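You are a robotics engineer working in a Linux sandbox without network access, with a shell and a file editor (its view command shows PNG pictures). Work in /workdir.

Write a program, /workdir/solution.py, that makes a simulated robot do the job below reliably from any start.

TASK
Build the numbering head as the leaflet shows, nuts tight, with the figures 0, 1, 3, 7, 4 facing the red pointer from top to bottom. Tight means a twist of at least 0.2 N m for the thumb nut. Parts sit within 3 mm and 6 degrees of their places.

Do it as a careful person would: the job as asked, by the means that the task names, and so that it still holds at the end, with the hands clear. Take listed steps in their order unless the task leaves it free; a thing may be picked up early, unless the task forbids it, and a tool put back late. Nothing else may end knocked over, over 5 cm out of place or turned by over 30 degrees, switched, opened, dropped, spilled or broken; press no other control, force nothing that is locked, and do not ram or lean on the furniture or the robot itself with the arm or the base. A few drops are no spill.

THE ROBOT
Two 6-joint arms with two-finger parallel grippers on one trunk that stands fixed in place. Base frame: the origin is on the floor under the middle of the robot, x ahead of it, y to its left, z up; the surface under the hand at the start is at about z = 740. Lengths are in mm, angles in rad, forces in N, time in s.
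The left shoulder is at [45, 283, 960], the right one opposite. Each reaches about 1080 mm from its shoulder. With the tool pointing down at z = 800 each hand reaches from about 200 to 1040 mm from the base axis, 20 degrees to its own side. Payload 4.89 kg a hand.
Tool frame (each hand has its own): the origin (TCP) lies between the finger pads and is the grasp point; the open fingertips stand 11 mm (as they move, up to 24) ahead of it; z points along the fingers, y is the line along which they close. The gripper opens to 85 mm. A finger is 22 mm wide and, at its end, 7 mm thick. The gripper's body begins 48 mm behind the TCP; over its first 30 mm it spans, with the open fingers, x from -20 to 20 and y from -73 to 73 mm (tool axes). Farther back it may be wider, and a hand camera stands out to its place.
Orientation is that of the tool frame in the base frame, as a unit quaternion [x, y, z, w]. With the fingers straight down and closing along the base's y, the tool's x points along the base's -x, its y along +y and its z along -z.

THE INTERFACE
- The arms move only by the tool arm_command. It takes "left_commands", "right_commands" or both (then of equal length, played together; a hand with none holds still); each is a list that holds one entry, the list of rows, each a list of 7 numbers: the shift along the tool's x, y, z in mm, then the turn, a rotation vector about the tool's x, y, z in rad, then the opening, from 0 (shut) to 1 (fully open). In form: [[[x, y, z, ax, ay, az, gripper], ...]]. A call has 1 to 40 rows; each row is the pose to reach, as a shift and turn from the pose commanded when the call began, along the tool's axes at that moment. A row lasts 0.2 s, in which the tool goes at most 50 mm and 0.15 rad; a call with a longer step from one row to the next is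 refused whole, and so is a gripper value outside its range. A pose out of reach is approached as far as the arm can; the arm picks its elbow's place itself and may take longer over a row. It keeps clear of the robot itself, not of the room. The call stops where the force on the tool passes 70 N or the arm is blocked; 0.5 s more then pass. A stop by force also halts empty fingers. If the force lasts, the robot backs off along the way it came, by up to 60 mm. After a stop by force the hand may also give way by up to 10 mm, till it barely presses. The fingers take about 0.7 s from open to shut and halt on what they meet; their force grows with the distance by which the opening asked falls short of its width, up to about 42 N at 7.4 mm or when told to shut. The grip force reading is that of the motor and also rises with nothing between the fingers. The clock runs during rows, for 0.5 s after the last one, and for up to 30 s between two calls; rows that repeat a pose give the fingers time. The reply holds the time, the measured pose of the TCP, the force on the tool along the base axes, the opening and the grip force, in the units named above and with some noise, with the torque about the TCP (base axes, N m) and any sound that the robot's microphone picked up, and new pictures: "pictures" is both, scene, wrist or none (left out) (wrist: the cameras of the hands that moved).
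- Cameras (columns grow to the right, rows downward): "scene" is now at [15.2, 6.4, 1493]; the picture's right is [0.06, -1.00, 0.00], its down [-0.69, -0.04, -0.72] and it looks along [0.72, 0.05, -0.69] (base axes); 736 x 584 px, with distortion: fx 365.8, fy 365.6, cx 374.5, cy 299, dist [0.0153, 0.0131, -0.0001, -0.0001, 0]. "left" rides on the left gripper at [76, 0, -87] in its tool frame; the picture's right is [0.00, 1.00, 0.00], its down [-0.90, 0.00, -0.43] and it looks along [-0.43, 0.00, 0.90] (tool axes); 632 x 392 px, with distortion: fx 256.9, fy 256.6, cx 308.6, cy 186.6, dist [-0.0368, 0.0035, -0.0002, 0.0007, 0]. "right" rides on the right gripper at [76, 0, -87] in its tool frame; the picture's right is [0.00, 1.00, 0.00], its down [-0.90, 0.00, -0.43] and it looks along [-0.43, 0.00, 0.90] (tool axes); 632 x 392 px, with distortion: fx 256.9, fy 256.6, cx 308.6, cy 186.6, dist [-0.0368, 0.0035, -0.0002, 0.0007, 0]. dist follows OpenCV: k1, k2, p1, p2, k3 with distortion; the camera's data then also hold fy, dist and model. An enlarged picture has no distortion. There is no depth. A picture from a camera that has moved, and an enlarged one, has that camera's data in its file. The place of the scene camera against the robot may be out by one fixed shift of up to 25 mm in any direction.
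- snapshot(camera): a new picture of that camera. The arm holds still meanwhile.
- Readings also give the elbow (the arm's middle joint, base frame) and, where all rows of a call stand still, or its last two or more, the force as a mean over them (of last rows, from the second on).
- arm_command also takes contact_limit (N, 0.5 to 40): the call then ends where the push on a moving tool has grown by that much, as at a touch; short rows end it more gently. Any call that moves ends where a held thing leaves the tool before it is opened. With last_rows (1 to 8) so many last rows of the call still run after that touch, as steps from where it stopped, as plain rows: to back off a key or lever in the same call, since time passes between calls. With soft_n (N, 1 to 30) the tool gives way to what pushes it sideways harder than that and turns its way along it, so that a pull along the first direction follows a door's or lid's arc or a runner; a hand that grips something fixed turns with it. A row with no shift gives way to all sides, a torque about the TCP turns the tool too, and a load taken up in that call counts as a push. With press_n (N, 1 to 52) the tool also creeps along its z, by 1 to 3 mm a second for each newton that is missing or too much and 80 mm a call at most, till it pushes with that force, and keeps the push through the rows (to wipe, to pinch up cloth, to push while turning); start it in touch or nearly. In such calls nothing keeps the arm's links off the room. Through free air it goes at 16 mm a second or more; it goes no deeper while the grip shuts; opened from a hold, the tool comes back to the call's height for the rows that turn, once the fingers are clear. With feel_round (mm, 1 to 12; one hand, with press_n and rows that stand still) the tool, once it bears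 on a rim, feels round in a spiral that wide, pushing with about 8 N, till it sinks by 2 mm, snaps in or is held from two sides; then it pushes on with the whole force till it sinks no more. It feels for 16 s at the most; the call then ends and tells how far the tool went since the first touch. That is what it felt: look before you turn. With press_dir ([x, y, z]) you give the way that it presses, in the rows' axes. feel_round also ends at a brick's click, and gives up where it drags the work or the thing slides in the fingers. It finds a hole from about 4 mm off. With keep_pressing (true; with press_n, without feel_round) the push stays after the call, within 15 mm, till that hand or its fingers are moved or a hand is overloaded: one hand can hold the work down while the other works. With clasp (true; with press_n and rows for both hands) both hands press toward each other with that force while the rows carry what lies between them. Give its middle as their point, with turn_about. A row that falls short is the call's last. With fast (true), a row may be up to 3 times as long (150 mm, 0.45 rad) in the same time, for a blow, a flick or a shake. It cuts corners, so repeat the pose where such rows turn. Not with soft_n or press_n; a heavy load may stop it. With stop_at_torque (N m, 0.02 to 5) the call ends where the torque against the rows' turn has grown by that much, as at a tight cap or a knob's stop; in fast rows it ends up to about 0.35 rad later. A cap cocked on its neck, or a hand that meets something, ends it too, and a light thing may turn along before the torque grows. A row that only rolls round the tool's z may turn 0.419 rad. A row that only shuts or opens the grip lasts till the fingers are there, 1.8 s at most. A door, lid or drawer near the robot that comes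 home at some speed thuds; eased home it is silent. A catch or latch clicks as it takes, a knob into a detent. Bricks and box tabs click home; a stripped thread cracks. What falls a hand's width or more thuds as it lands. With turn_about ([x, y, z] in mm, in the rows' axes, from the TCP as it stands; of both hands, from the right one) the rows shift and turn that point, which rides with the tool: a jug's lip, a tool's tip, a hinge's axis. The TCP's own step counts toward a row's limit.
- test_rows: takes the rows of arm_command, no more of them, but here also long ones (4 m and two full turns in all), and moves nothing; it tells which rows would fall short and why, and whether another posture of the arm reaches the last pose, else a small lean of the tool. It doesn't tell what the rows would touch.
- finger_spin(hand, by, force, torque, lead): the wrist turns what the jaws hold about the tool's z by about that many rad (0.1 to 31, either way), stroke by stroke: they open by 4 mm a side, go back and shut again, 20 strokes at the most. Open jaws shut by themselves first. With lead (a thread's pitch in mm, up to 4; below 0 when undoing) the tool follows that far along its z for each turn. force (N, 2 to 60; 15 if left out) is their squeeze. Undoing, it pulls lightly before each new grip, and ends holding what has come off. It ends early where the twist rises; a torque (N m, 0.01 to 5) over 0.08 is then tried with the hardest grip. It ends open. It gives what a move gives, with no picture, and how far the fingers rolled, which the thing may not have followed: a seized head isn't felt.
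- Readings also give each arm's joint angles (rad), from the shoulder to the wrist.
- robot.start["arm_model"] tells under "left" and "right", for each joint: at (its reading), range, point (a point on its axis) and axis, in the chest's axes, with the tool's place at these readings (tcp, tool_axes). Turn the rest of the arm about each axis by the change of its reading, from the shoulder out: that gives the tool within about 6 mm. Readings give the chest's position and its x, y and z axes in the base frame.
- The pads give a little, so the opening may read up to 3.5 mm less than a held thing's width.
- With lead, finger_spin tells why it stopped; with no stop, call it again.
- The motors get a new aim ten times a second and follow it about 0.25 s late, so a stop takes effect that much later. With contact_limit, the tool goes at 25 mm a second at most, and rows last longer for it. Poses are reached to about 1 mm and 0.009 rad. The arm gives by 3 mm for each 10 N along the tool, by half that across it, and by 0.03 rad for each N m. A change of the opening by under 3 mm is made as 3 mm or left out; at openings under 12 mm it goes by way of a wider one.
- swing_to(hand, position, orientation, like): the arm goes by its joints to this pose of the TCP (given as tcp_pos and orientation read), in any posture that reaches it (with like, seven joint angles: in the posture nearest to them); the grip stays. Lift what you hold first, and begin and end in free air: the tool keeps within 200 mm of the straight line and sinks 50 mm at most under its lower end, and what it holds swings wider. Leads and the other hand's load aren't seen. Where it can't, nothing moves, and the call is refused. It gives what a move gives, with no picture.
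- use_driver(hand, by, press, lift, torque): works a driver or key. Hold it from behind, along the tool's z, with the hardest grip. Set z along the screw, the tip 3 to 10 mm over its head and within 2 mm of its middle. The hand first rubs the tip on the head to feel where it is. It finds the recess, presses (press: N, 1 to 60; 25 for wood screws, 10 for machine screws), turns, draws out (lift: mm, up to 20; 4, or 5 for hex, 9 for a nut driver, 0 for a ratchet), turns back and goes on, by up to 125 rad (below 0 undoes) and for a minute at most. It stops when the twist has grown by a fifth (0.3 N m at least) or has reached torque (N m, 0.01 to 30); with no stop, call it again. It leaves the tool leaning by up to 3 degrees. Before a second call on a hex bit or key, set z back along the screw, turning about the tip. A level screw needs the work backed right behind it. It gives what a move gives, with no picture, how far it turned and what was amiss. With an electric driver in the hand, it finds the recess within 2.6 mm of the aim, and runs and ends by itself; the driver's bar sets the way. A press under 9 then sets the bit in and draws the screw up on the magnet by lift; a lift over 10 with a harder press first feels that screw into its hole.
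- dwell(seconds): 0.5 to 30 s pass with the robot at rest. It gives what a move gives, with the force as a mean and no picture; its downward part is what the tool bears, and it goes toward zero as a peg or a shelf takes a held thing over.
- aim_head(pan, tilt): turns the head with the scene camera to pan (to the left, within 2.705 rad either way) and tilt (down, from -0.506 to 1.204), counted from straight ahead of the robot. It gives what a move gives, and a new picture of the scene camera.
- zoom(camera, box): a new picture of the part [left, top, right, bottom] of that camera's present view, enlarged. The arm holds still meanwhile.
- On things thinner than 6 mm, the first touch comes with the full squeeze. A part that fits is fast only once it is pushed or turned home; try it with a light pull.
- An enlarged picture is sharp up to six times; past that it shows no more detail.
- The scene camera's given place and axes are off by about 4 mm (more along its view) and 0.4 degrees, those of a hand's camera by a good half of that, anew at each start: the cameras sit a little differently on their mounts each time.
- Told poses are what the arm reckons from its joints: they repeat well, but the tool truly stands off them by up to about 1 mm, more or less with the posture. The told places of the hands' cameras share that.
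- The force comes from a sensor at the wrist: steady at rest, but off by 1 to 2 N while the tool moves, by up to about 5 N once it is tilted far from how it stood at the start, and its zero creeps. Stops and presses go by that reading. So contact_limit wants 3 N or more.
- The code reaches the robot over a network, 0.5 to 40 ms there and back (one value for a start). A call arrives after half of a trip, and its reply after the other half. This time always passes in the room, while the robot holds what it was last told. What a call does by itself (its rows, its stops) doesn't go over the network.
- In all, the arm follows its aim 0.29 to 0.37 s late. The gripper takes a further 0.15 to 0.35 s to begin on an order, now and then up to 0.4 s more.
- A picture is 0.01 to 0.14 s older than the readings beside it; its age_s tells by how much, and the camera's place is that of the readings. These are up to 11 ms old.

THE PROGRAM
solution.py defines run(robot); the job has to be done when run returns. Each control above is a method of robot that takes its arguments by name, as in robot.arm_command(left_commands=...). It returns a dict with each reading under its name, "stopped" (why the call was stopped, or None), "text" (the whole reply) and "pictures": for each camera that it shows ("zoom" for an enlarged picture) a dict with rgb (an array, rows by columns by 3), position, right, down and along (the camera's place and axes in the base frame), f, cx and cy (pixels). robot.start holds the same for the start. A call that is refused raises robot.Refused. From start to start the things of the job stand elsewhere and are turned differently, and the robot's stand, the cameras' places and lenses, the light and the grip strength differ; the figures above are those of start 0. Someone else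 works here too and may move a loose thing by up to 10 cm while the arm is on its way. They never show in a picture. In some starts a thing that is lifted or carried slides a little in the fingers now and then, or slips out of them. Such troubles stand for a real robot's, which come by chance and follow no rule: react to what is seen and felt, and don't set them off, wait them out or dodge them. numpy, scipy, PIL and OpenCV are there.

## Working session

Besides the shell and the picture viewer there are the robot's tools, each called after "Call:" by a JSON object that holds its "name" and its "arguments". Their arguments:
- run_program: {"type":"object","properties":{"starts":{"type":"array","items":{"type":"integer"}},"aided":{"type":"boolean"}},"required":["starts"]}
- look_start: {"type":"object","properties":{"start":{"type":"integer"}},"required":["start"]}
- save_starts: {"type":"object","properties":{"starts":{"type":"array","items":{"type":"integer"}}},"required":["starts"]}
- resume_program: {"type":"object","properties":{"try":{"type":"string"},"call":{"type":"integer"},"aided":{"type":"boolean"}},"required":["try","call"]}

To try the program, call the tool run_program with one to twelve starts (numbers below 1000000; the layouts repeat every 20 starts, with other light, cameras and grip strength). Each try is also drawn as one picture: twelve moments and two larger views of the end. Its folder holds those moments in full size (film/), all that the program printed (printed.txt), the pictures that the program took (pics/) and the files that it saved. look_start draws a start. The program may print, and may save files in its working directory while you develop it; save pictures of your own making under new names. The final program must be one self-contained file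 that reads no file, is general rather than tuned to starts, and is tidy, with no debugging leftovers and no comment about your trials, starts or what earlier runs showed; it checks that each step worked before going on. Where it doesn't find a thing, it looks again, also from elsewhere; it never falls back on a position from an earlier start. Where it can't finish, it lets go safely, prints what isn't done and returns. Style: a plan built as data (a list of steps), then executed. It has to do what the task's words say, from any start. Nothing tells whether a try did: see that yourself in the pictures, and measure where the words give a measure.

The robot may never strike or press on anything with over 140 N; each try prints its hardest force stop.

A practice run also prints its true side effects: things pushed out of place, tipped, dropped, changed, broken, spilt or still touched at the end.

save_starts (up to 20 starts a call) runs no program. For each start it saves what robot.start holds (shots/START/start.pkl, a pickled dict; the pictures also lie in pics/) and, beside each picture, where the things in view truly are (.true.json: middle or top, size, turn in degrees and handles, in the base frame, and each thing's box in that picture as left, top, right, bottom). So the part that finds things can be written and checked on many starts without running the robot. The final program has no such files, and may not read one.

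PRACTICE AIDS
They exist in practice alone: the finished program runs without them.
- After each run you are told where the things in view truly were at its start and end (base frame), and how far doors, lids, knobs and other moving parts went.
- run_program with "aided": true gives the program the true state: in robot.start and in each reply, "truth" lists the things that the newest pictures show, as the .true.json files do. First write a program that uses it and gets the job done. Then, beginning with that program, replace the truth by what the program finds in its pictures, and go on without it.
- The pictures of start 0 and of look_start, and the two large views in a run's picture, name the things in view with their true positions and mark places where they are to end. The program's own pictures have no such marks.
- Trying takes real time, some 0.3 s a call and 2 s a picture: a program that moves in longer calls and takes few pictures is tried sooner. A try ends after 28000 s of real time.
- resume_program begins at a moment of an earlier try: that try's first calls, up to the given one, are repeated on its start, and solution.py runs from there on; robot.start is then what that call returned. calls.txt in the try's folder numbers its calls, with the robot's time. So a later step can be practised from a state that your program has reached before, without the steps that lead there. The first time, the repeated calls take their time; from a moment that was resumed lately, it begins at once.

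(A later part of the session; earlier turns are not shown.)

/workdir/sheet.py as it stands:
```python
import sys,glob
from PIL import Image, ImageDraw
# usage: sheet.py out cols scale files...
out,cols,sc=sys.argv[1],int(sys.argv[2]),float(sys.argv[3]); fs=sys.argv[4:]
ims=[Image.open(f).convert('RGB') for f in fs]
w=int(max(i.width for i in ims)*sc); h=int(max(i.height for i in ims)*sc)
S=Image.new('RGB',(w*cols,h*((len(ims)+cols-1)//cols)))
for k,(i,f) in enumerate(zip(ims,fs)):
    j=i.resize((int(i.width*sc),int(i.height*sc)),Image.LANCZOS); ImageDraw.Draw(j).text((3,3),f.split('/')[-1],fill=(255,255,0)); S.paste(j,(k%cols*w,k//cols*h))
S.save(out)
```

```bash
cd /workdir && grep -n "STEP\|TROUBLE\|DROP" runs/040_start12/log.txt | tail -40; tail -120 runs/040_start12/log.txt | cut -c1-200
```

```text
139:190 t376 TROUBLE let go on purpose
158:221 t428 STEP put on the disc with figure 3
167:232 t451 DROP figure disc 3 17 [782.5  186.5  888.09  -1.31  -0.  ]
168:233 t454 TROUBLE let go on purpose
185:252 t490 TROUBLE the figure disc slipped out of the fingers
208:282 t540 STEP put on the ring under figure 1
215:291 t556 DROP spacer ring 8 16 [ 696.59 -125.25  918.72   -1.56    0.47]
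216:292 t559 TROUBLE let go on purpose
235:320 t602 STEP put on the disc with figure 1
244:328 t615 DROP figure disc 1 26 [862.6  320.6  838.67   1.74  -0.01]
245:329 t617 TROUBLE let go on purpose
268:357 t658 STEP put on the ring under figure 0
275:368 t682 DROP spacer ring 12 14 [804.65   6.15 914.3   -0.68  -0.  ]
276:369 t684 TROUBLE let go on purpose
295:398 t727 STEP put on the disc with figure 0
305:406 t740 TROUBLE the figure disc slipped out of the fingers
331:447 t882 TROUBLE the figure disc isn't where it was
391:560 t1334 DROP figure disc 3 21 [863.7  321.6  888.23  -0.14   0.  ]
392:561 t1337 TROUBLE let go on purpose
421:601 t1487 TROUBLE the figure disc isn't where it was
488:727 t1929 STEP put on the sleeve
495:736 t1944 DROP distance sleeve 13 17 [ 774.9    63.05 1001.85    1.89   -0.  ]
496:737 t1946 TROUBLE let go on purpose
541:800 t2156 STEP check the top disc
545:802 t2156 STEP put on the top cheek
552:810 t2169 DROP top cheek 0 16 [679.2   88.3  810.47   1.99  -0.  ]
553:811 t2171 TROUBLE let go on purpose
572:840 t2214 STEP put on the rear nut
579:850 t2236 DROP thumb nut 2 23 [ 792.1  -325.    866.97    0.27    0.15]
580:851 t2239 TROUBLE let go on purpose
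609:894 t2327 STEP tighten the rear nut
619:905 t2496 STEP put on the front nut
626:915 t2522 DROP thumb nut 20 21 [810.91  57.76 921.32   0.27   0.63]
627:916 t2523 TROUBLE let go on purpose
701:1049 t2894 TROUBLE no way to bring the thumb nut to its post
750:1115 t3016 TROUBLE no way to bring the thumb nut to its post
799:1181 t3140 TROUBLE no way to bring the thumb nut to its post
863:1296 t3457 TROUBLE no way to bring the thumb nut to its post
950:1433 t3805 TROUBLE no way to bring the thumb nut to its post
1020:1546 t4133 TROUBLE the thumb nut slipped out of the fingers
1371 t3694 plain nut[696.34 224.09 746.2 ] y-0.3 a[-0.2 -0.3] 0.35 any nut[689.47 227.21 753.71] y-137.3 a[ 33.8 -46.3] 0.55
1371 t3694 part nut[689.47 227.21 753.71] y-137.3 a[ 33.8 -46.3] 0.51
1373 t3698 plain nut[687.67 226.44 745.93] y0.1 a[-0.3  0.1] 0.30 any nut[689.93 227.02 752.61] y128.0 a[ 31.9 -47.5] 0.35
1373 t3698 part nut[689.93 227.02 752.61] y128.0 a[ 31.9 -47.5] 0.31
1373 t3698 grasp left [689.47 227.2  770.23  -0.94   0.  ] 44 False
1376 t3706 plain nut[690.12 227.71 753.37] y-120.6 a[ 34.7 -45.6] 0.60 any nut[690.11 227.75 753.46] y-83.6 a[ 34.8 -45.5] 0.60
1376 t3706 part nut[690.12 227.71 753.37] y-120.6 a[ 34.7 -45.6] 0.60
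1376 t3706 grasp left [690.14 227.69 769.9   -0.92   0.  ] 44 False
1378 t3710 plain nut[689.88 227.73 753.01] y-119.3 a[ 34.7 -45.6] 0.55 any nut[689.9  227.69 752.92] y-88.5 a[ 34.6 -45.7] 0.55
1378 t3710 part nut[689.88 227.73 753.01] y-119.3 a[ 34.7 -45.6] 0.55
1378 t3710 grasp left [689.9  227.71 769.54  -0.92   0.  ] 44 False
1380 t3716 grip [-0.1  -0.31  0.16] 23.70 [1.1, -0.3, 2.2]
1381 t3717 rest [690.26 227.66 769.68  -0.92  -0.01]
1385 t3722 grasp left [690.28 228.55 769.54  -0.92   0.  ] 44 False
1388 t3726 plain nut[690.51 228.87 753.45] y-114.6 a[ 34.7 -45.6] 0.58 any nut[690.47 228.92 753.63] y-65.7 a[ 34.7 -45.6] 0.60
1388 t3726 part nut[690.51 228.87 753.45] y-114.6 a[ 34.7 -45.6] 0.58
1388 t3726 grasp left [690.53 228.85 769.98  -0.92   0.  ] 44 False
1390 t3731 plain nut[690.15 229.15 753.21] y-111.0 a[ 34.7 -45.6] 0.56 any nut[690.2  229.06 752.99] y-19.3 a[ 34.6 -45.6] 0.55
1390 t3731 part nut[690.15 229.15 753.21] y-111.0 a[ 34.7 -45.6] 0.56
1390 t3731 grasp left [690.17 229.14 769.74  -0.92   0.  ] 44 False
1392 t3736 grip [-0.17 -0.24  0.36] 23.70 [-0.1, -0.1, 2.3]
1393 t3737 rest [690.19 227.75 769.89  -0.92  -0.01]
1397 t3742 grasp left [689.48 228.35 769.54  -0.92   0.  ] 44 False
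1400 t3746 plain nut[690.05 227.54 753.18] y-102.4 a[ 34.8 -45.5] 0.60 any nut[690.06 227.52 753.14] y-51.5 a[ 34.8 -45.5] 0.59
1400 t3746 part nut[690.05 227.54 753.18] y-102.4 a[ 34.8 -45.5] 0.60
1400 t3746 grasp left [690.06 227.52 769.71  -0.92   0.  ] 44 False
1402 t3750 plain nut[690.   227.91 753.18] y-68.1 a[ 34.7 -45.6] 0.56 any nut[690.01 227.89 753.12] y-60.5 a[ 34.6 -45.7] 0.56
1402 t3750 part nut[690.   227.91 753.18] y-68.1 a[ 34.7 -45.6] 0.56
1402 t3750 grasp left [690.02 227.89 769.71  -0.92   0.  ] 44 False
1404 t3756 grip [-0.52  0.11  0.79] 23.70 [-0.9, 0.1, 4.4]
1405 t3757 rest [689.92 228.1  770.32  -0.92  -0.02]
1409 t3763 grasp left [690.2  228.04 769.54  -0.92   0.  ] 44 False
1412 t3766 plain nut[690.44 228.12 753.45] y-113.2 a[ 34.7 -45.6] 0.60 any nut[690.36 228.18 753.7 ] y-39.6 a[ 34.7 -45.6] 0.60
1412 t3766 part nut[690.44 228.12 753.45] y-113.2 a[ 34.7 -45.6] 0.60
1412 t3766 grasp left [690.45 228.1  769.98  -0.92   0.  ] 44 False
1414 t3771 plain nut[690.01 228.38 753.1 ] y-96.0 a[ 34.5 -45.7] 0.56 any nut[690.03 228.34 753.01] y-69.5 a[ 34.4 -45.8] 0.56
1414 t3771 part nut[690.01 228.38 753.1 ] y-96.0 a[ 34.5 -45.7] 0.56
1414 t3771 grasp left [690.02 228.35 769.62  -0.92   0.  ] 44 False
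1416 t3777 grip [ 0.48 -0.05 -0.12] 23.70 [-0.1, 0.2, 2.1]
1417 t3778 rest [690.34 227.55 769.4   -0.92  -0.01]
1421 t3783 grasp left [690.21 228.61 769.53  -0.92   0.  ] 44 False
1424 t3787 plain nut[690.4  228.55 753.37] y-89.7 a[ 34.8 -45.5] 0.60 any nut[690.38 228.64 753.58] y-69.8 a[ 35.  -45.3] 0.60
1424 t3787 part nut[690.4  228.55 753.37] y-89.7 a[ 34.8 -45.5] 0.60
1424 t3787 grasp left [690.42 228.53 769.9   -0.92   0.  ] 44 False
1426 t3792 plain nut[690.14 228.57 753.02] y-96.1 a[ 34.6 -45.7] 0.54 any nut[690.14 228.55 752.98] y-93.4 a[ 34.5 -45.7] 0.55
1426 t3792 part nut[690.14 228.57 753.02] y-96.1 a[ 34.6 -45.7] 0.54
1426 t3792 grasp left [690.15 228.55 769.55  -0.92   0.  ] 44 False
1428 t3798 grip [-0.45  0.45  0.45] 23.70 [0.7, 0.2, 2.1]
1429 t3799 rest [689.77 228.3  769.98  -0.92  -0.01]
1433 t3805 TROUBLE no way to bring the thumb nut to its post
1439 t3812 base base[789.25  65.76 748.81] y-96.9 a[-0.1  0.1] 0.63
1439 t3812 survey base[789.25  65.76 748.81] y-96.9 a[-0.1  0.1] leaflet[1022.79  137.17  872.16] y1.4 a[-50.8  -1.3] board[ 765.37 -188.56  744.  ] y0.3 a[0. 0.]
1439 t3812 newcomers [680. 226.   0.]
1442 t3823 base base[789.49  65.63 748.99] y-97.0 a[-0.1  0.1] 0.73
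1443 t3823 seat nut[787.01  51.46 869.95] y-97.1 a[-0.2  0.1] 0.10 nut[787.5   51.89 869.6 ] y-97.0 a[0. 0.]
1444 t3823 seat nut[787.73  52.61 871.61] y-96.9 a[-0.3 -0.3] 0.10 nut[787.5   51.89 869.6 ] y-97.0 a[0. 0.]
1446 t3827 base base[789.38  64.86 749.1 ] y-96.9 a[-0.2  0.2] 0.84
1447 t3827 seat nut[786.89  51.33 869.55] y-96.5 a[0.2 0.1] 0.14 nut[787.19  51.28 869.6 ] y-96.9 a[0. 0.]
1448 t3827 seat nut[787.94  51.72 873.74] y-96.5 a[ 0.1 -0. ] 0.17 nut[787.19  51.28 869.6 ] y-96.9 a[0. 0.]
1453 t3834 base base[789.41  65.79 748.74] y-97.0 a[-0.1  0.1] 0.63
1453 t3834 survey base[789.41  65.79 748.74] y-97.0 a[-0.1  0.1] leaflet[1022.79  137.17  872.16] y1.4 a[-50.8  -1.3] board[ 765.37 -188.56  744.  ] y0.3 a[0. 0.] nut[687.27 231.03 747.  ] y0.1 a[0. 0
1453 t3834 newcomers
1456 t3844 plain nut[762.23  87.9  875.83] y-0.3 a[0.1 0.3] 0.00 any nut[786.3  112.11 877.91] y128.5 a[  9.5 -18.4] 0.37
1456 t3844 part nut[786.3  112.11 877.91] y128.5 a[  9.5 -18.4] 0.33
1458 t3861 plain nut[830.2   96.41 873.41] y0.9 a[0.2 0.4] 0.00 any nut[804.38 110.43 878.87] y-25.8 a[-20.3   4.2] 0.32
1458 t3861 part nut[804.38 110.43 878.87] y-25.8 a[-20.3   4.2] 0.28
1461 t3877 plain nut[747.33  32.98 818.68] y-0.3 a[ 0.  -0.1] 0.32 any nut[789.25  39.65 790.69] y127.1 a[-31.9  42.2] 0.00
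1461 t3877 part nut[747.33  32.98 818.68] y-0.3 a[0. 0.] 0.32
1463 t3897 plain nut[810.48  22.52 853.55] y0.9 a[-0.3  0.6] 0.44 any nut[782.3   41.13 772.67] y-105.9 a[-14.5 -50.9] 0.00
1463 t3897 part nut[810.48  22.52 853.55] y0.9 a[0. 0.] 0.44
1488 t3951 survey base[789.41  65.79 748.74] y-97.0 a[-0.1  0.1] leaflet[1022.79  137.17  872.16] y1.4 a[-50.8  -1.3] board[ 765.37 -188.56  744.  ] y0.3 a[0. 0.]
1491 t3968 plain nut[696.18 225.77 746.65] y-0.2 a[-0.1 -0. ] 0.29 any nut[690.03 228.53 752.34] y141.3 a[ 32.1 -47.4] 0.43
1491 t3968 part nut[690.03 228.53 752.34] y141.3 a[ 32.1 -47.4] 0.39
1493 t3974 plain nut[760.18  97.35 863.74] y0.8 a[-0.4 -0.3] 0.00 any nut[785.48 112.41 878.76] y-179.5 a[21.9 -0.2] 0.37
1493 t3974 part nut[785.48 112.41 878.76] y-179.5 a[21.9 -0.2] 0.33
1495 t3991 plain nut[829.98  96.47 873.89] y-0.2 a[-0.5  0.3] 0.00 any nut[804.89 111.06 879.25] y-25.6 a[-19.7   4.6] 0.30
1495 t3991 part nut[804.89 111.06 879.25] y-25.6 a[-19.7   4.6] 0.26
1498 t4008 plain nut[750.84  32.98 818.  ] y-0.3 a[ 0.3 -0.2] 0.29 any nut[787.5   39.65 790.69] y-84.7 a[  4.9 -52.7] 0.00
1498 t4008 part nut[750.84  32.98 818.  ] y-0.3 a[0. 0.] 0.29
1500 t4028 plain nut[806.93  40.65 864.06] y-0.0 a[ 0.4 -0.2] 0.34 any nut[782.3   41.13 772.67] y-105.9 a[-14.5 -50.9] 0.00
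1500 t4028 part nut[806.93  40.65 864.06] y-0.0 a[0. 0.] 0.34
1502 t4047 plain nut[696.09 224.83 747.24] y0.0 a[-0.  0.] 0.28 any nut[689.75 228.18 753.84] y130.2 a[ 33.9 -46.2] 0.50
1502 t4047 part nut[689.75 228.18 753.84] y130.2 a[ 33.9 -46.2] 0.46
1502 t4047 grasp left [689.77 228.16 770.36  -0.94   0.  ] 44 False
1505 t4055 plain nut[690.13 228.55 753.41] y-47.3 a[ 34.8 -45.5] 0.60 any nut[690.12 228.57 753.46] y-56.5 a[ 34.8 -45.5] 0.60
1505 t4055 part nut[690.13 228.55 753.41] y-47.3 a[ 34.8 -45.5] 0.60
1505 t4055 grasp left [690.14 228.53 769.94  -0.92   0.  ] 44 False
1507 t4061 plain nut[689.8  228.87 753.14] y-23.6 a[ 34.7 -45.6] 0.55 any nut[689.8  228.87 753.14] y-50.7 a[ 34.6 -45.6] 0.55
1507 t4061 part nut[689.8  228.87 753.14] y-23.6 a[ 34.7 -45.6] 0.55
1507 t4061 grasp left [689.81 228.86 769.67  -0.92   0.  ] 44 False
1509 t4067 grip [-0.31 -0.26  0.03] 23.70 [-0.1, 0.6, 2.0]
1510 t4068 rest [690.14 227.82 769.55  -0.92  -0.01]
1514 t4073 grasp left [690.99 228.24 769.57  -0.92   0.  ] 44 False
1517 t4077 plain nut[691.14 228.28 753.59] y-21.0 a[ 34.8 -45.5] 0.60 any nut[691.11 228.34 753.77] y-125.8 a[ 34.9 -45.5] 0.60
1517 t4077 part nut[691.14 228.28 753.59] y-21.0 a[ 34.8 -45.5] 0.60
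1517 t4077 grasp left [691.15 228.27 770.12  -0.92   0.  ] 44 False
1519 t4082 plain nut[690.92 228.34 753.03] y-56.0 a[ 34.7 -45.6] 0.55 any nut[690.89 228.35 753.09] y-96.8 a[ 34.6 -45.7] 0.55
1519 t4082 part nut[690.92 228.34 753.03] y-56.0 a[ 34.7 -45.6] 0.55
1519 t4082 grasp left [690.94 228.32 769.56  -0.92   0.  ] 44 False
1521 t4088 grip [0.66 0.08 0.34] 23.70 [0.6, 0.2, 2.3]
1522 t4090 rest [690.33 227.57 769.87  -0.92  -0.01]
1526 t4095 grasp left [690.13 227.53 769.54  -0.92   0.  ] 44 False
1529 t4098 plain nut[690.4  227.88 753.44] y-118.4 a[ 34.8 -45.5] 0.61 any nut[690.41 227.86 753.37] y-92.8 a[ 34.8 -45.5] 0.60
1529 t4098 part nut[690.4  227.88 753.44] y-118.4 a[ 34.8 -45.5] 0.61
1529 t4098 grasp left [690.41 227.87 769.97  -0.92   0.  ] 44 False
1531 t4104 plain nut[690.01 228.18 752.95] y-105.1 a[ 34.7 -45.6] 0.56 any nut[690.03 228.16 752.9 ] y-78.3 a[ 34.7 -45.6] 0.57
1531 t4104 part nut[690.01 228.18 752.95] y-105.1 a[ 34.7 -45.6] 0.56
1531 t4104 grasp left [690.02 228.16 769.48  -0.92   0.  ] 44 False
1533 t4110 grip [ 0.28  0.54 -0.18] 23.70 [0.0, 1.3, 2.6]
1534 t4112 rest [689.99 228.01 769.35  -0.92  -0.01]
1538 t4117 grasp left [690.31 228.59 769.53  -0.92   0.  ] 44 False
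1541 t4120 plain nut[690.49 228.5  753.4 ] y-82.7 a[ 35.  -45.4] 0.60 any nut[690.56 228.53 753.34] y-107.1 a[ 35.4 -45. ] 0.59
1541 t4120 part nut[690.49 228.5  753.4 ] y-82.7 a[ 35.  -45.4] 0.60
1541 t4120 grasp left [690.5  228.49 769.93  -0.91   0.  ] 44 False
1543 t4126 plain nut[690.35 228.68 753.13] y-109.0 a[ 34.7 -45.6] 0.56 any nut[690.38 228.63 753.01] y-90.0 a[ 34.7 -45.6] 0.56
1543 t4126 part nut[690.35 228.68 753.13] y-109.0 a[ 34.7 -45.6] 0.56
1543 t4126 grasp left [690.36 228.66 769.66  -0.92   0.  ] 44 False
1545 t4132 grip [-0.26 -0.16  0.14] 23.70 [-0.1, 1.1, 2.2]
1546 t4133 stopped arm_command stopped in row 3 (left hand): the held thing left the tool; the comman
1546 t4133 TROUBLE the thumb nut slipped out of the fingers
```

```bash
cd /workdir && sed -n 292,410p runs/040_start15/log.txt | cut -c1-230
```

```text
402 t770 STEP put on the disc with figure 0
402 t770 grasp left [772.86 154.27 763.14   0.1    0.  ] 64.80 True
407 t785 read 0.8119917 0.33273172 0.3506228
407 t785 part disc[772.1  152.57 747.1 ] y58.7 a[0. 0.] 0.83
407 t785 grasp left [772.1  152.57 763.14   0.08   0.  ] 64.80 True
409 t787 read 0.8018039 0.32389146 0.41929397
409 t787 part disc[772.11 152.86 747.05] y58.6 a[0. 0.] 0.90
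409 t787 grasp left [772.11 152.86 763.14   0.08   0.  ] 64.80 True
411 t791 grip [-0.61 -0.56 -0.04] 46.90 [-0.5, 0.3, 1.0]
412 t792 DROP figure disc 1 17 [772.2  152.4  825.56   0.08   0.01]
413 t794 TROUBLE let go on purpose
419 t801 base base[738.5  -63.06 749.  ] y21.8 a[-0.2 -0. ] 0.84
419 t801 survey base[738.5  -63.06 749.  ] y21.8 a[-0.2 -0. ] leaflet[1018.75  -78.34  872.16] y-2.9 a[-50.8   2.5] board[ 860.96 -355.6   744.  ] y-5.9 a[0. 0.] disc[773.49 153.97 746.5 ] y23.2 a[0. 0.] nut[ 786.79 -218.77  747. 
419 t801 newcomers
422 t813 base base[738.28 -62.79 749.03] y21.4 a[-0.1 -0.1] 0.71
423 t813 seat disc[751.27 -57.87 823.85] y-14.6 a[-0.1 -0. ] 0.57 disc[751.04 -57.83 823.5 ] y-14.6 a[0. 0.]
424 t813 seat disc[751.28 -57.92 823.84] y-14.5 a[-0.1 -0.1] 0.60 disc[751.04 -57.83 823.5 ] y-14.6 a[0. 0.]
424 t813 read 0.61390954 0.25677314 0.3636353
429 t819 base base[738.45 -63.05 749.03] y21.8 a[-0.2 -0. ] 0.83
429 t819 survey base[738.45 -63.05 749.03] y21.8 a[-0.2 -0. ] leaflet[1018.75  -78.34  872.16] y-2.9 a[-50.8   2.5] board[ 860.96 -355.6   744.  ] y-5.9 a[0. 0.] disc[773.51 153.98 746.5 ] y23.1 a[0. 0.] nut[ 786.77 -218.76  747. 
429 t819 newcomers
433 t832 plain disc[1109.29 -315.94  746.83] y0.1 a[-0.4 -0.2] 0.00 any disc[1119.2  -340.34  758.58] y-0.9 a[-37.4   0. ] 0.04
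433 t832 part disc[1119.2  -340.34  758.58] y-0.9 a[-37.4   0. ] 0.00
439 t853 plain disc[1120.99  545.8   746.95] y-14.2 a[0.  0.1] 0.17 any disc[1108.6   557.    762.95] y1.3 a[ 36.6 -44.1] 0.13
439 t853 part disc[1120.99  545.8   746.95] y-14.2 a[-0. -0.] 0.17
444 t872 plain disc[1131.48 -520.4   746.28] y14.3 a[-0.  0.] 0.08 any disc[1119.05 -500.95  758.62] y0.3 a[-37.6  -1.1] 0.05
444 t872 part disc[1131.48 -520.4   746.28] y14.3 a[-0. -0.] 0.08
446 t882 plain disc[ 712.35 -109.33  764.3 ] y-14.7 a[0.8 0.1] 0.22 any disc[ 718.61 -124.96  781.54] y69.6 a[-19.  54.] 0.38
446 t882 part disc[ 718.61 -124.96  781.54] y69.6 a[-19.  54.] 0.34
448 t891 plain disc[687.32 -50.24 763.59] y2.7 a[ 0.2 -0. ] 0.24 any disc[681.58 -30.63 781.2 ] y17.4 a[-20.8  53.4] 0.39
448 t891 part disc[681.58 -30.63 781.2 ] y17.4 a[-20.8  53.4] 0.35
451 t903 plain disc[775.89 -61.75 836.68] y-12.1 a[ 0.  -0.1] 0.37 any disc[806.9  -73.83 781.21] y-174.3 a[53.7 20.1] 0.54
451 t903 part disc[806.9  -73.83 781.21] y-174.3 a[53.7 20.1] 0.50
454 t933 plain disc[767.19 -16.75 764.96] y14.9 a[0.3 0.1] 0.19 any disc[780.41  -7.39 781.39] y-158.7 a[53.  21.6] 0.55
454 t933 part disc[780.41  -7.39 781.39] y-158.7 a[53.  21.6] 0.51
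456 t959 plain disc[1109.92 -316.53  746.54] y-0.1 a[-0.1  0.1] 0.00 any disc[1119.26 -343.67  758.73] y0.0 a[-37.4   0.1] 0.05
456 t959 part disc[1119.26 -343.67  758.73] y0.0 a[-37.4   0.1] 0.01
461 t978 plain disc[1121.2   546.02  747.12] y-14.2 a[-0.1 -0. ] 0.16 any disc[1108.74  557.19  763.  ] y-35.7 a[ 36.6 -44.1] 0.13
461 t978 part disc[1121.2   546.02  747.12] y-14.2 a[-0. -0.] 0.16
466 t998 plain disc[1155.34 -518.9   746.35] y13.7 a[-0.  -0.1] 0.07 any disc[1119.24 -513.13  758.73] y0.3 a[37.4  0.2] 0.04
466 t998 part disc[1155.34 -518.9   746.35] y13.7 a[-0. -0.] 0.07
493 t1050 survey base[738.45 -63.05 749.03] y21.8 a[-0.2 -0. ] leaflet[1018.75  -78.34  872.16] y-2.9 a[-50.8   2.5] board[ 860.96 -355.6   744.  ] y-5.9 a[0. 0.] disc[772.52 151.89 746.5 ] y15.4 a[0. 0.] nut[1083.11 -389.73  747.
495 t1060 plain disc[ 665.31 -374.92  745.82] y-11.1 a[ 0.2 -0.1] 0.16 any disc[ 655.19 -363.64  772.16] y-0.7 a[55.6 -2.2] 0.63
495 t1060 part disc[ 655.19 -363.64  772.16] y-0.7 a[55.6 -2.2] 0.59
499 t1082 plain disc[1068.81  564.04  746.39] y19.4 a[ 0.3 -0.3] 0.31 any disc[1062.09  542.63  762.1 ] y85.2 a[  0.4 -48.2] 0.31
499 t1082 part disc[1068.81  564.04  746.39] y19.4 a[0. 0.] 0.31
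500 t1082 plain disc[1013.51  570.31  746.6 ] y0.4 a[0. 0.] 0.04 any disc[974.1  542.74 762.34] y85.0 a[  0.2 -48. ] 0.14
500 t1082 part disc[974.1  542.74 762.34] y85.0 a[  0.2 -48. ] 0.10
504 t1104 plain disc[ 712.05 -108.4   763.79] y-14.2 a[ 0.6 -0. ] 0.22 any disc[ 718.47 -124.86  781.54] y69.4 a[-19.6  53.8] 0.38
504 t1104 part disc[ 718.47 -124.86  781.54] y69.4 a[-19.6  53.8] 0.34
506 t1113 plain disc[687.17 -50.13 765.43] y3.3 a[-0.4  0.1] 0.21 any disc[681.35 -30.7  781.55] y17.9 a[-20.8  53.4] 0.39
506 t1113 part disc[681.35 -30.7  781.55] y17.9 a[-20.8  53.4] 0.35
509 t1125 plain disc[775.68 -61.43 836.55] y-12.7 a[-0.2 -0.1] 0.36 any disc[805.45 -70.56 781.45] y-142.1 a[53.6 20.1] 0.53
509 t1125 part disc[805.45 -70.56 781.45] y-142.1 a[53.6 20.1] 0.49
512 t1154 plain disc[764.01 -15.47 746.36] y4.0 a[ 0.2 -0. ] 0.21 any disc[780.22  -7.52 781.36] y-166.5 a[53.  21.7] 0.54
512 t1154 part disc[780.22  -7.52 781.36] y-166.5 a[53.  21.7] 0.50
514 t1179 plain disc[ 664.82 -374.5   745.79] y-0.7 a[0.2 0.1] 0.16 any disc[ 655.55 -344.65  772.47] y-0.6 a[-55.5   2.4] 0.52
514 t1179 part disc[ 655.55 -344.65  772.47] y-0.6 a[-55.5   2.4] 0.48
514 t1179 grasp right [ 655.55 -344.65  786.81   -0.04    0.  ] 64.80 False
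517 t1194 plain disc[ 654.39 -332.87  764.37] y-4.2 a[-55.5   3.2] 0.13 any disc[ 656.86 -332.84  763.9 ] y1.2 a[54.  -2.3] 0.62
517 t1194 part disc[ 656.86 -332.84  763.9 ] y1.2 a[54.  -2.3] 0.58
517 t1194 grasp right [ 663.36 -333.11  776.68   -0.04   -0.47] 64.80 False
519 t1201 plain disc[ 652.06 -326.38  764.85] y-5.3 a[54.3 -1.8] 0.05 any disc[ 658.34 -331.87  763.79] y-61.7 a[57.3 -0.4] 0.12
519 t1201 part disc[ 658.34 -331.87  763.79] y-61.7 a[57.3 -0.4] 0.08
519 t1201 TROUBLE the figure disc isn't where it was
524 t1209 base base[738.43 -63.05 749.05] y21.8 a[-0.2 -0. ] 0.84
524 t1209 survey base[738.43 -63.05 749.05] y21.8 a[-0.2 -0. ] leaflet[1018.75  -78.34  872.16] y-2.9 a[-50.8   2.5] board[ 860.96 -355.6   744.  ] y-5.9 a[0. 0.] disc[773.52 153.96 746.5 ] y23.2 a[0. 0.] nut[ 786.8  -218.79  747.
524 t1209 newcomers
527 t1220 base base[738.75 -63.09 749.09] y21.5 a[-0.2  0. ] 0.74
528 t1220 seat disc[751.55 -58.1  823.84] y-14.6 a[-0.1  0. ] 0.57 disc[751.35 -57.9  823.5 ] y-14.5 a[0. 0.]
529 t1220 seat disc[751.58 -58.23 823.95] y-14.5 a[ 0.  -0.1] 0.57 disc[751.35 -57.9  823.5 ] y-14.5 a[0. 0.]
529 t1220 read 0.63168323 0.25964475 0.43105495
534 t1226 base base[738.45 -63.05 749.04] y21.8 a[-0.2 -0. ] 0.84
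534 t1226 survey base[738.45 -63.05 749.04] y21.8 a[-0.2 -0. ] leaflet[1018.75  -78.34  872.16] y-2.9 a[-50.8   2.5] board[ 860.96 -355.6   744.  ] y-5.9 a[0. 0.] disc[773.54 153.92 746.5 ] y23.5 a[0. 0.] nut[ 786.77 -218.83  747.
534 t1226 newcomers
538 t1239 plain disc[1114.4  -398.7   745.66] y1.7 a[ 0.4 -0.4] 0.08 any disc[1119.55 -341.54  758.58] y0.9 a[37.4  0.2] 0.05
538 t1239 part disc[1114.4  -398.7   745.66] y1.7 a[-0. -0.] 0.08
540 t1247 plain disc[1155.01 -456.45  746.51] y10.9 a[-0.1  0.2] 0.07 any disc[1119.7  -465.86  758.69] y-0.1 a[37.6  1. ] 0.08
540 t1247 part disc[1155.01 -456.45  746.51] y10.9 a[-0. -0.] 0.07
542 t1254 plain disc[1114.06 -402.41  746.28] y0.4 a[-0.  0.] 0.08 any disc[1119.38 -467.27  758.84] y-0.5 a[37.6  0.8] 0.08
542 t1254 part disc[1114.06 -402.41  746.28] y0.4 a[-0. -0.] 0.08
544 t1264 plain disc[ 710.89 -110.33  764.67] y-15.1 a[ 1.1 -0.2] 0.21 any disc[ 718.99 -125.28  781.47] y75.1 a[-18.9  54. ] 0.36
544 t1264 part disc[ 718.99 -125.28  781.47] y75.1 a[-18.9  54. ] 0.32
546 t1273 plain disc[689.57 -51.31 748.64] y2.0 a[ 0.  -0.1] 0.22 any disc[681.42 -30.66 781.28] y-8.5 a[-20.9  53.4] 0.39
546 t1273 part disc[681.42 -30.66 781.28] y-8.5 a[-20.9  53.4] 0.35
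549 t1285 plain disc[777.93 -63.48 841.53] y-1.8 a[-0.8  0.5] 0.37 any disc[805.41 -70.76 781.51] y-178.9 a[-53.5 -20.5] 0.53
549 t1285 part disc[805.41 -70.76 781.51] y-178.9 a[-53.5 -20.5] 0.49
552 t1315 plain disc[766.29 -12.4  765.16] y9.5 a[0.2 0.2] 0.22 any disc[780.49  -7.08 781.37] y170.3 a[-53.1 -21.5] 0.53
552 t1315 part disc[780.49  -7.08 781.37] y170.3 a[-53.1 -21.5] 0.49
554 t1339 plain disc[1113.92 -399.28  746.26] y1.0 a[ 0.2 -0. ] 0.08 any disc[1119.57 -341.6   758.79] y0.6 a[37.7 -0.8] 0.05
554 t1339 part disc[1113.92 -399.28  746.26] y1.0 a[-0. -0.] 0.08
556 t1346 plain disc[1155.69 -467.22  746.51] y3.1 a[0.1 0. ] 0.09 any disc[1119.21 -469.3   758.58] y1.1 a[37.6 -0.6] 0.09
556 t1346 part disc[1155.69 -467.22  746.51] y3.1 a[-0. -0.] 0.09
558 t1353 plain disc[1128.11 -442.88  746.86] y12.1 a[-0.2  0.1] 0.08 any disc[1119.97 -418.36  758.83] y0.4 a[-37.6  -0.2] 0.06
558 t1353 part disc[1128.11 -442.88  746.86] y12.1 a[-0. -0.] 0.08
585 t1405 survey base[738.45 -63.05 749.04] y21.8 a[-0.2 -0. ] leaflet[1018.75  -78.34  872.16] y-2.9 a[-50.8   2.5] board[ 860.96 -355.6   744.  ] y-5.9 a[0. 0.] disc[772.99 151.85 746.5 ] y14.8 a[0. 0.] nut[1083.83 -390.17  747.
587 t1417 plain disc[ 665.35 -374.68  745.78] y-13.8 a[ 0.2 -0.1] 0.16 any disc[ 656.31 -334.69  771.77] y1.1 a[-55.5   2.3] 0.61
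587 t1417 part disc[ 656.31 -334.69  771.77] y1.1 a[-55.5   2.3] 0.57
591 t1439 plain disc[1035.    571.25  746.5 ] y12.0 a[0. 0.] 0.00 any disc[974.17 542.74 762.41] y85.1 a[  0.2 -48.1] 0.16
591 t1439 part disc[974.17 542.74 762.41] y85.1 a[  0.2 -48.1] 0.12
592 t1439 plain disc[1079.03  572.81  746.55] y-15.5 a[0.1 0.1] 0.32 any disc[1055.44  543.02  762.13] y85.0 a[  0.6 -48.1] 0.28
592 t1439 part disc[1079.03  572.81  746.55] y-15.5 a[-0. -0.] 0.32
596 t1462 plain disc[ 706.11 -112.15  765.24] y-11.0 a[-0.4 -0.3] 0.19 any disc[ 718.82 -125.25  781.39] y78.1 a[-19.1  54. ] 0.36
596 t1462 part disc[ 718.82 -125.25  781.39] y78.1 a[-19.1  54. ] 0.32
598 t1470 plain disc[686.16 -46.69 765.  ] y1.1 a[0.1 0.1] 0.22 any disc[681.52 -30.8  781.47] y15.3 a[-20.5  53.5] 0.41
598 t1470 part disc[681.52 -30.8  781.47] y15.3 a[-20.5  53.5] 0.37
601 t1483 plain disc[776.24 -61.82 837.87] y-11.2 a[-0.  -0.5] 0.36 any disc[806.57 -73.48 781.63] y-131.8 a[-53.6 -20.2] 0.52
601 t1483 part disc[806.57 -73.48 781.63] y-131.8 a[-53.6 -20.2] 0.48
604 t1514 plain disc[764.42 -15.34 746.65] y2.2 a[0.3 0. ] 0.23 any disc[780.38  -7.58 781.59] y-144.0 a[53.1 21.3] 0.55
604 t1514 part disc[780.38  -7.58 781.59] y-144.0 a[53.1 21.3] 0.51
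606 t1538 plain disc[ 670.57 -368.78  754.03] y-3.5 a[0.1 0.2] 0.17 any disc[ 657.2  -364.4   763.82] y3.0 a[-55.6   2.4] 0.60
606 t1538 part disc[ 657.2  -364.4   763.82] y3.0 a[-55.6   2.4] 0.56
606 t1538 grasp right [ 657.2  -364.4   778.16   -0.04    0.  ] 64.80 False
609 t1552 plain disc[ 651.   -345.94  772.04] y-4.6 a[-55.5   3.3] 0.14 any disc[ 648.57 -364.09  771.79] y-2.4 a[54.3 -2.2] 0.61
609 t1552 part disc[ 648.57 -364.09  771.79] y-2.4 a[54.3 -2.2] 0.57
609 t1552 grasp right [ 655.08 -364.36  784.57   -0.04   -0.47] 64.80 False
611 t1565 plain disc[ 647.46 -363.53  771.6 ] y5.2 a[53.6  8.5] 0.05 any disc[ 653.39 -362.6   772.35] y-72.2 a[-56.9   7. ] 0.09
611 t1565 part disc[ 653.39 -362.6   772.35] y-72.2 a[-56.9   7. ] 0.05
611 t1565 TROUBLE the figure disc isn't where it was
```

```bash
cd /workdir && sed -n 560,680p runs/040_start15/log.txt | cut -c1-230
```

```text
891 t2507 part disc[1120.04 -351.45  758.73] y-0.1 a[-37.5  -1. ] 0.02
893 t2514 plain disc[1155.12 -556.58  746.57] y11.2 a[ 0.5 -0.2] 0.07 any disc[1119.52 -556.8   758.65] y0.2 a[37.5  1.2] 0.05
893 t2514 part disc[1155.12 -556.58  746.57] y11.2 a[-0. -0.] 0.07
895 t2520 plain disc[1129.56 -441.67  745.89] y10.8 a[ 0.4 -0.1] 0.09 any disc[1119.88 -468.21  758.79] y0.1 a[-37.4  -0.1] 0.07
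895 t2520 part disc[1129.56 -441.67  745.89] y10.8 a[-0. -0.] 0.09
922 t2572 survey base[738.44 -63.06 749.03] y21.8 a[-0.2 -0. ] leaflet[1018.75  -78.34  872.16] y-2.9 a[-50.8   2.5] board[ 860.96 -355.6   744.  ] y-5.9 a[0. 0.] disc[772.92 151.63 746.5 ] y15.0 a[0. 0.] nut[1083.74 -390.29  747.
924 t2582 plain disc[ 665.14 -374.6   745.62] y-13.5 a[ 0.3 -0.3] 0.17 any disc[ 658.19 -333.29  764.07] y0.9 a[-55.6   2.3] 0.57
924 t2582 part disc[ 658.19 -333.29  764.07] y0.9 a[-55.6   2.3] 0.53
928 t2604 plain disc[1068.58  564.49  746.68] y19.2 a[ 0.4 -0.3] 0.36 any disc[1060.99  543.13  762.32] y85.2 a[  0.5 -48.2] 0.35
928 t2604 part disc[1068.58  564.49  746.68] y19.2 a[0. 0.] 0.36
930 t2610 plain disc[1011.19  567.76  746.52] y-12.2 a[-0. -0.] 0.04 any disc[973.   542.84 762.41] y85.2 a[  0.3 -47.9] 0.14
930 t2610 part disc[973.   542.84 762.41] y85.2 a[  0.3 -47.9] 0.10
934 t2628 plain disc[ 706.58 -112.23  764.87] y-12.8 a[0.2 0.2] 0.20 any disc[ 718.61 -124.96  781.6 ] y91.6 a[-18.9  54. ] 0.36
934 t2628 part disc[ 718.61 -124.96  781.6 ] y91.6 a[-18.9  54. ] 0.32
936 t2636 plain disc[730.55 -59.77 764.8 ] y-9.8 a[ 0.1 -0.1] 0.28 any disc[681.45 -30.68 781.33] y17.0 a[-20.2  53.6] 0.41
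936 t2636 part disc[681.45 -30.68 781.33] y17.0 a[-20.2  53.6] 0.37
939 t2647 plain disc[775.96 -61.77 837.12] y-11.9 a[ 0.  -0.2] 0.36 any disc[805.64 -70.8  782.09] y-173.1 a[53.6 20.1] 0.53
939 t2647 part disc[805.64 -70.8  782.09] y-173.1 a[53.6 20.1] 0.49
942 t2675 plain disc[769.55 -17.19 764.89] y5.1 a[-0.   0.3] 0.24 any disc[780.74  -7.86 781.17] y-152.7 a[53.1 21.5] 0.54
942 t2675 part disc[780.74  -7.86 781.17] y-152.7 a[53.1 21.5] 0.50
944 t2697 plain disc[ 665.39 -374.68  745.62] y-14.0 a[ 0.2 -0.1] 0.16 any disc[ 655.6  -353.11  771.77] y3.4 a[-55.5   2.3] 0.63
944 t2697 part disc[ 655.6  -353.11  771.77] y3.4 a[-55.5   2.3] 0.59
948 t2719 plain disc[1068.68  564.42  746.73] y-16.1 a[ 0.3 -0.1] 0.38 any disc[1063.53  543.16  762.25] y94.9 a[-0.3 48.3] 0.33
948 t2719 part disc[1068.68  564.42  746.73] y-16.1 a[0. 0.] 0.38
950 t2725 plain disc[1008.8   570.82  746.4 ] y0.5 a[-0.1 -0. ] 0.04 any disc[971.9  542.89 762.36] y84.9 a[  0.4 -47.9] 0.16
950 t2725 part disc[971.9  542.89 762.36] y84.9 a[  0.4 -47.9] 0.12
950 t2725 grasp left [772.92 151.63 763.14   0.58   0.  ] 64.80 True
953 t2736 read 0.80066234 0.31693044 0.35967806
953 t2736 part disc[772.82 152.26 746.79] y58.1 a[0. 0.] 0.85
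953 t2736 grasp left [772.82 152.26 763.14   0.7    0.  ] 64.80 True
955 t2738 read 0.77905333 0.30916956 0.4298898
955 t2738 part disc[772.54 152.28 746.69] y58.1 a[0. 0.] 0.89
955 t2738 grasp left [772.54 152.28 763.14   0.7    0.  ] 64.80 True
957 t2742 grip [-0.14 -0.48  0.46] 46.90 [-0.8, -0.5, 0.1]
960 t2748 base base[738.54 -63.71 748.7 ] y21.8 a[-0.2  0. ] 0.86
961 t2748 held disc[-0.57  0.17 16.79] y162.2 a[0.4 0.1] 0.79 disc[-0.44  0.   16.91] y162.3 a[0.1 0. ]
963 t2750 over [-0.3   0.32 40.2 ]
964 t2753 stopped arm_command stopped in row 3 (left hand): the force on the tool changed by as much
964 t2753 lowered 839.50 [0.1  0.32 4.5 ] [-1.0, -0.3, 0.6]
967 t2756 base base[738.65 -63.33 748.97] y21.7 a[-0.3  0. ] 0.74
968 t2756 seat disc[751.15 -58.33 841.94] y22.2 a[-0.1  0.1] 0.79 disc[751.09 -58.07 841.5 ] y21.7 a[0. 0.]
968 t2756 read 0.7807995 0.32447493 0.4036842
968 t2756 STEP put on the sleeve
968 t2756 grasp right [ 884.3  -162.71  828.95   -0.02    0.  ] 36 True
973 t2770 part sleeve[ 884.02 -160.89  792.72] y0.3 a[0. 0.] 0.95
973 t2770 grasp right [ 884.02 -160.89  826.67    0.      0.  ] 36 True
975 t2772 part sleeve[ 883.68 -160.72  793.67] y3.2 a[0. 0.] 0.93
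975 t2772 grasp right [ 883.68 -160.72  827.62    0.06    0.  ] 36 True
977 t2776 grip [-0.08 -0.28  0.18] 16.70 [0.1, 0.3, 0.3]
979 t2780 DROP distance sleeve 9 15 [ 783.31 -105.49  956.74    0.05    0.  ]
980 t2783 TROUBLE let go on purpose
986 t2789 base base[738.44 -63.06 749.04] y21.8 a[-0.2 -0. ] 0.83
986 t2789 survey base[738.44 -63.06 749.04] y21.8 a[-0.2 -0. ] leaflet[1018.75  -78.34  872.16] y-2.9 a[-50.8   2.5] board[ 860.96 -355.6   744.  ] y-5.9 a[0. 0.] nut[ 786.57 -219.14  747.  ] y-0.3 a[0. 0.] nut[1089.07 -390.9   74
986 t2789 newcomers [ 804. -180.    0.] [ 778. -132.    0.]
989 t2799 base base[738.8  -63.26 749.04] y21.5 a[-0.2 -0. ] 0.83
990 t2799 seat sleeve[700.66 -77.82 802.59] y21.5 a[0.1 0.1] 0.14 sleeve[701.19 -77.97 803.  ] y21.5 a[0. 0.]
991 t2799 seat sleeve[699.28 -76.27 807.01] y21.3 a[ 2.4 -1.4] 0.29 sleeve[701.19 -77.97 803.  ] y21.5 a[0. 0.]
993 t2804 base base[738.36 -63.72 748.61] y21.4 a[-0.   0.2] 0.72
994 t2804 seat sleeve[700.43 -77.33 804.77] y22.1 a[-0.3 -0. ] 0.13 sleeve[701.09 -78.01 803.  ] y21.4 a[0. 0.]
995 t2804 seat sleeve[703.67 -75.52 811.42] y21.5 a[-1.4 -1.5] 0.30 sleeve[701.09 -78.01 803.  ] y21.4 a[0. 0.]
996 t2804 base base[738.21 -63.45 748.81] y21.5 a[0.  0.1] 0.76
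997 t2804 seat disc[751.02 -58.2  841.77] y22.2 a[-0.1 -0.1] 0.79 disc[751.25 -58.13 841.5 ] y21.5 a[0. 0.]
997 t2804 read 0.8459975 0.29690307 0.34449884
1002 t2810 base base[738.44 -63.06 749.05] y21.8 a[-0.2 -0. ] 0.84
1002 t2810 survey base[738.44 -63.06 749.05] y21.8 a[-0.2 -0. ] leaflet[1018.75  -78.34  872.16] y-2.9 a[-50.8   2.5] board[ 860.96 -355.6   744.  ] y-5.9 a[0. 0.] nut[ 786.54 -219.22  747.  ] y-0.3 a[0. 0.] nut[1088.98 -390.89  7
1002 t2810 newcomers [ 804. -180.    0.] [ 778. -132.    0.]
1005 t2821 plain sleeve[ 768.66 -209.17  783.74] y0.0 a[0.1 0.2] 0.54 any sleeve[ 806.75 -172.31  746.29] y36.0 a[-26.1  51. ] 0.64
1005 t2821 part sleeve[ 806.75 -172.31  746.29] y36.0 a[-26.1  51. ] 0.60
1007 t2839 plain sleeve[ 801.76 -163.39  784.52] y-0.0 a[-0.3  0.3] 0.27 any sleeve[ 795.4  -153.73  768.3 ] y117.0 a[-24.7  46.7] 0.55
1007 t2839 part sleeve[ 795.4  -153.73  768.3 ] y117.0 a[-24.7  46.7] 0.51
1009 t2870 plain sleeve[ 781.46 -214.93  799.93] y0.0 a[-0.2 -0.1] 0.18 any sleeve[ 806.71 -171.67  746.16] y-111.3 a[ 25.8 -51.1] 0.62
1009 t2870 part sleeve[ 806.71 -171.67  746.16] y-111.3 a[ 25.8 -51.1] 0.58
1011 t2900 plain sleeve[ 800.89 -161.83  783.78] y-2.1 a[-0.8 -0.6] 0.37 any sleeve[ 805.99 -174.51  763.19] y-64.5 a[ 23.8 -49.8] 0.45
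1011 t2900 part sleeve[ 805.99 -174.51  763.19] y-64.5 a[ 23.8 -49.8] 0.41
1013 t2918 plain sleeve[ 615.26 -658.68  784.43] y0.6 a[ 0.2 -0.1] 0.41 any sleeve[ 644.89 -646.93  762.71] y9.7 a[52.9 10.7] 0.44
1013 t2918 part sleeve[ 615.26 -658.68  784.43] y0.6 a[0. 0.] 0.41
1015 t2936 plain sleeve[721.77 -71.36 802.91] y-0.0 a[ 1.1 -0. ] 0.24 any sleeve[ 746.82 -110.17  787.2 ] y19.5 a[48.2 16. ] 0.48
1015 t2936 part sleeve[ 746.82 -110.17  787.2 ] y19.5 a[48.2 16. ] 0.44
1017 t2952 plain sleeve[682.2  -39.88 891.42] y-0.7 a[ 0.8 -0.6] 0.00 any sleeve[682.62 -75.47 777.2 ] y-70.5 a[ 18.4 -52.7] 0.62
1017 t2952 part sleeve[682.62 -75.47 777.2 ] y-70.5 a[ 18.4 -52.7] 0.58
1019 t2979 plain sleeve[672.96 -83.04 778.54] y-70.3 a[ 18.9 -53.2] 0.23 any sleeve[684.2  -85.03 776.2 ] y-71.6 a[ 18.7 -53.5] 0.44
1019 t2979 part sleeve[684.2  -85.03 776.2 ] y-71.6 a[ 18.7 -53.5] 0.40
1019 t2979 TROUBLE the distance sleeve isn't where it was
1024 t3010 base base[738.46 -63.05 749.04] y21.8 a[-0.2 -0. ] 0.83
1024 t3010 survey base[738.46 -63.05 749.04] y21.8 a[-0.2 -0. ] leaflet[1018.75  -78.34  872.16] y-2.9 a[-50.8   2.5] board[ 860.96 -355.6   744.  ] y-5.9 a[0. 0.] nut[ 786.66 -219.07  747.  ] y-0.3 a[0. 0.] nut[1088.96 -390.96  7
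1024 t3010 newcomers [ 798. -166.    0.] [ 824. -214.    0.]
1027 t3020 base base[738.39 -63.13 748.85] y21.6 a[-0. -0.] 0.80
1028 t3020 seat sleeve[700.39 -77.69 802.38] y21.7 a[0.4 0.1] 0.14 sleeve[701.14 -77.94 803.  ] y21.6 a[0. 0.]
1029 t3020 seat sleeve[702.65 -77.95 808.44] y21.7 a[0.5 0.2] 0.25 sleeve[701.14 -77.94 803.  ] y21.6 a[0. 0.]
1031 t3025 base base[738.7  -63.9  748.53] y21.3 a[-0.1  0.1] 0.69
1032 t3025 seat sleeve[701.37 -78.   802.71] y20.9 a[-0.1 -0.1] 0.14 sleeve[701.26 -78.14 803.  ] y21.3 a[0. 0.]
1033 t3025 seat sleeve[703.29 -79.1  810.26] y21.4 a[-1.2 -0.7] 0.24 sleeve[701.26 -78.14 803.  ] y21.3 a[0. 0.]
1034 t3025 base base[738.62 -63.76 748.65] y21.3 a[-0.1  0.1] 0.78
1035 t3025 seat disc[751.25 -58.41 841.77] y22.3 a[-0.2 -0.2] 0.80 disc[751.52 -58.45 841.5 ] y21.3 a[0. 0.]
1035 t3025 read 0.8461485 0.29770082 0.34402102
1040 t3031 base base[738.49 -63.05 749.02] y21.8 a[-0.2 -0. ] 0.83
1040 t3031 survey base[738.49 -63.05 749.02] y21.8 a[-0.2 -0. ] leaflet[1018.75  -78.34  872.16] y-2.9 a[-50.8   2.5] board[ 860.96 -355.6   744.  ] y-5.9 a[0. 0.] nut[ 786.58 -219.16  747.  ] y-0.3 a[0. 0.] nut[1089.18 -391.    7
1040 t3031 newcomers [ 806. -184.    0.] [ 780. -136.    0.]
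1043 t3042 plain sleeve[ 769.28 -209.38  783.7 ] y0.0 a[ 0.1 -0. ] 0.54 any sleeve[ 806.88 -171.95  746.26] y171.4 a[-26.1  51. ] 0.63
1043 t3042 part sleeve[ 806.88 -171.95  746.26] y171.4 a[-26.1  51. ] 0.59
1045 t3059 plain sleeve[ 799.5  -160.85  784.35] y0.0 a[0.9 0.7] 0.27 any sleeve[ 796.22 -154.57  768.45] y116.9 a[-24.   46.7] 0.51
1045 t3059 part sleeve[ 796.22 -154.57  768.45] y116.9 a[-24.   46.7] 0.47
1047 t3076 plain sleeve[ 785.15 -213.4   785.01] y-0.0 a[ 0. -0.] 0.00 any sleeve[ 806.74 -171.72  746.18] y-38.8 a[ 25.6 -51.2] 0.59
1047 t3076 part sleeve[ 806.74 -171.72  746.18] y-38.8 a[ 25.6 -51.2] 0.55
1049 t3106 plain sleeve[ 801.91 -167.79  784.26] y-1.5 a[-0.8  0.3] 0.36 any sleeve[ 805.6  -173.49  763.33] y-64.6 a[ 23.5 -49.5] 0.47
1049 t3106 part sleeve[ 805.6  -173.49  763.33] y-64.6 a[ 23.5 -49.5] 0.43
1051 t3125 plain sleeve[ 626.03 -658.77  785.11] y-0.3 a[-0. -0.] 0.44 any sleeve[ 640.81 -647.78  761.89] y9.7 a[53.5 10. ] 0.42
1051 t3125 part sleeve[ 626.03 -658.77  785.11] y-0.3 a[0. 0.] 0.44
1053 t3143 plain sleeve[720.94 -72.12 802.53] y0.0 a[ 0.1 -1.2] 0.25 any sleeve[ 746.79 -109.91  786.69] y19.5 a[48.1 16. ] 0.48
1053 t3143 part sleeve[ 746.79 -109.91  786.69] y19.5 a[48.1 16. ] 0.44
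1055 t3159 plain sleeve[686.75 -43.4  890.79] y1.3 a[0.6 0.5] 0.00 any sleeve[682.1  -75.73 778.36] y-72.1 a[ 17.9 -52.2] 0.63
1055 t3159 part sleeve[682.1  -75.73 778.36] y-72.1 a[ 17.9 -52.2] 0.59
1057 t3187 plain sleeve[689.62 -87.71 761.92] y-71.9 a[ 18.4 -53.5] 0.16 any sleeve[684.66 -85.17 775.03] y-70.2 a[ 18.9 -53.5] 0.46
1057 t3187 part sleeve[684.66 -85.17 775.03] y-70.2 a[ 18.9 -53.5] 0.42
1057 t3187 drag right [ 693.34 -109.73  813.91    1.57    0.  ] [-38.97 -22.5    0.  ]
1061 t3229 drawn [-38.24 -22.27 -49.51] [2.0, 1.4, 2.4]
1065 t3235 plain sleeve[693.32 -90.52 754.88] y-69.3 a[ 19.2 -53.8] 0.34 any sleeve[683.64 -80.32 767.58] y110.8 a[ 22.1 -52.8] 0.39
1065 t3235 part sleeve[683.64 -80.32 767.58] y110.8 a[ 22.1 -52.8] 0.35
1065 t3235 TROUBLE the distance sleeve isn't where it was
1070 t3266 base base[738.44 -63.06 749.04] y21.8 a[-0.2 -0. ] 0.83
1070 t3266 survey base[738.44 -63.06 749.04] y21.8 a[-0.2 -0. ] leaflet[1018.75  -78.34  872.16] y-2.9 a[-50.8   2.5] board[ 860.96 -355.6   744.  ] y-5.9 a[0. 0.] nut[ 786.72 -219.07  747.  ] y-0.3 a[0. 0.] nut[1089.09 -390.98  7
```

```bash
cd /workdir && python3 sheet.py /tmp/s.png 3 0.9 runs/040_start15/fit_1005_part.jpg runs/040_start15/fit_1007_part.jpg runs/040_start15/fit_1017_part.jpg runs/040_start15/fit_495_part.jpg runs/040_start15/fit_454_part.jpg runs/040_start15/fit_1013_part.jpg; cat dev/t_fall.py | head -50
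```

```text
import sys,pickle,time,cv2,numpy as np
sys.path.insert(0,'/workdir/dev')
from final import *
def load(f):
    v=pickle.load(open('/workdir/runs/%s.pkl'%f,'rb'))
    view=View(dict(rgb=v['rgb'],f=v['f'],cx=v['middle'][0],cy=v['middle'][1]),v['eye'],v['axes']); view.cover=v['cover'].astype(np.float32)
    return view,v
def draw(view,thing,text):
    im=view.rgb.copy(); pts,px,_=seen_edges(view,thing)
    for p in px[view.shows(pts)]: cv2.circle(im,(int(round(p[0]*16)),int(round(p[1]*16))),14,(255,0,255),-1,cv2.LINE_AA,4)
    cv2.putText(im,text,(3,380),0,0.7,(255,255,0),2); return cv2.resize(im,(474,294))[...,::-1]
if __name__=='__main__':
  ims=[]
  for f,shape in [('035_start19/view_661',NUT),('035_start8/view_702',NUT),('035_start8/view_726',NUT),('035_start8/view_729',NUT),('035_start8/view_731',NUT),('035_start12/view_1379',RING),('035_start8/view_661',NUT),('035_start12/view_1393',RING)]:
    view,v=load(f); t=time.time()
    guesses=[lying(shape,v['centre'],TABLE_Z,a) for a in ways_to_lie(shape)]
    th,q=measure(view.brass_only(),guesses,35,ANYHOW,likely=lambda th:np.exp(-(max(0,abs(th.bottom-TABLE_Z)-2)/4)**2))
    print(f,th.centre.round(1),np.degrees(th.lean).round(),th.bottom.round(1),round(q,2),'%.1fs'%(time.time()-t)); ims.append(draw(view,th,'%.2f'%q))
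  cv2.imwrite('/tmp/s.png',np.vstack([np.hstack(ims[:4]),np.hstack(ims[4:])]))
```

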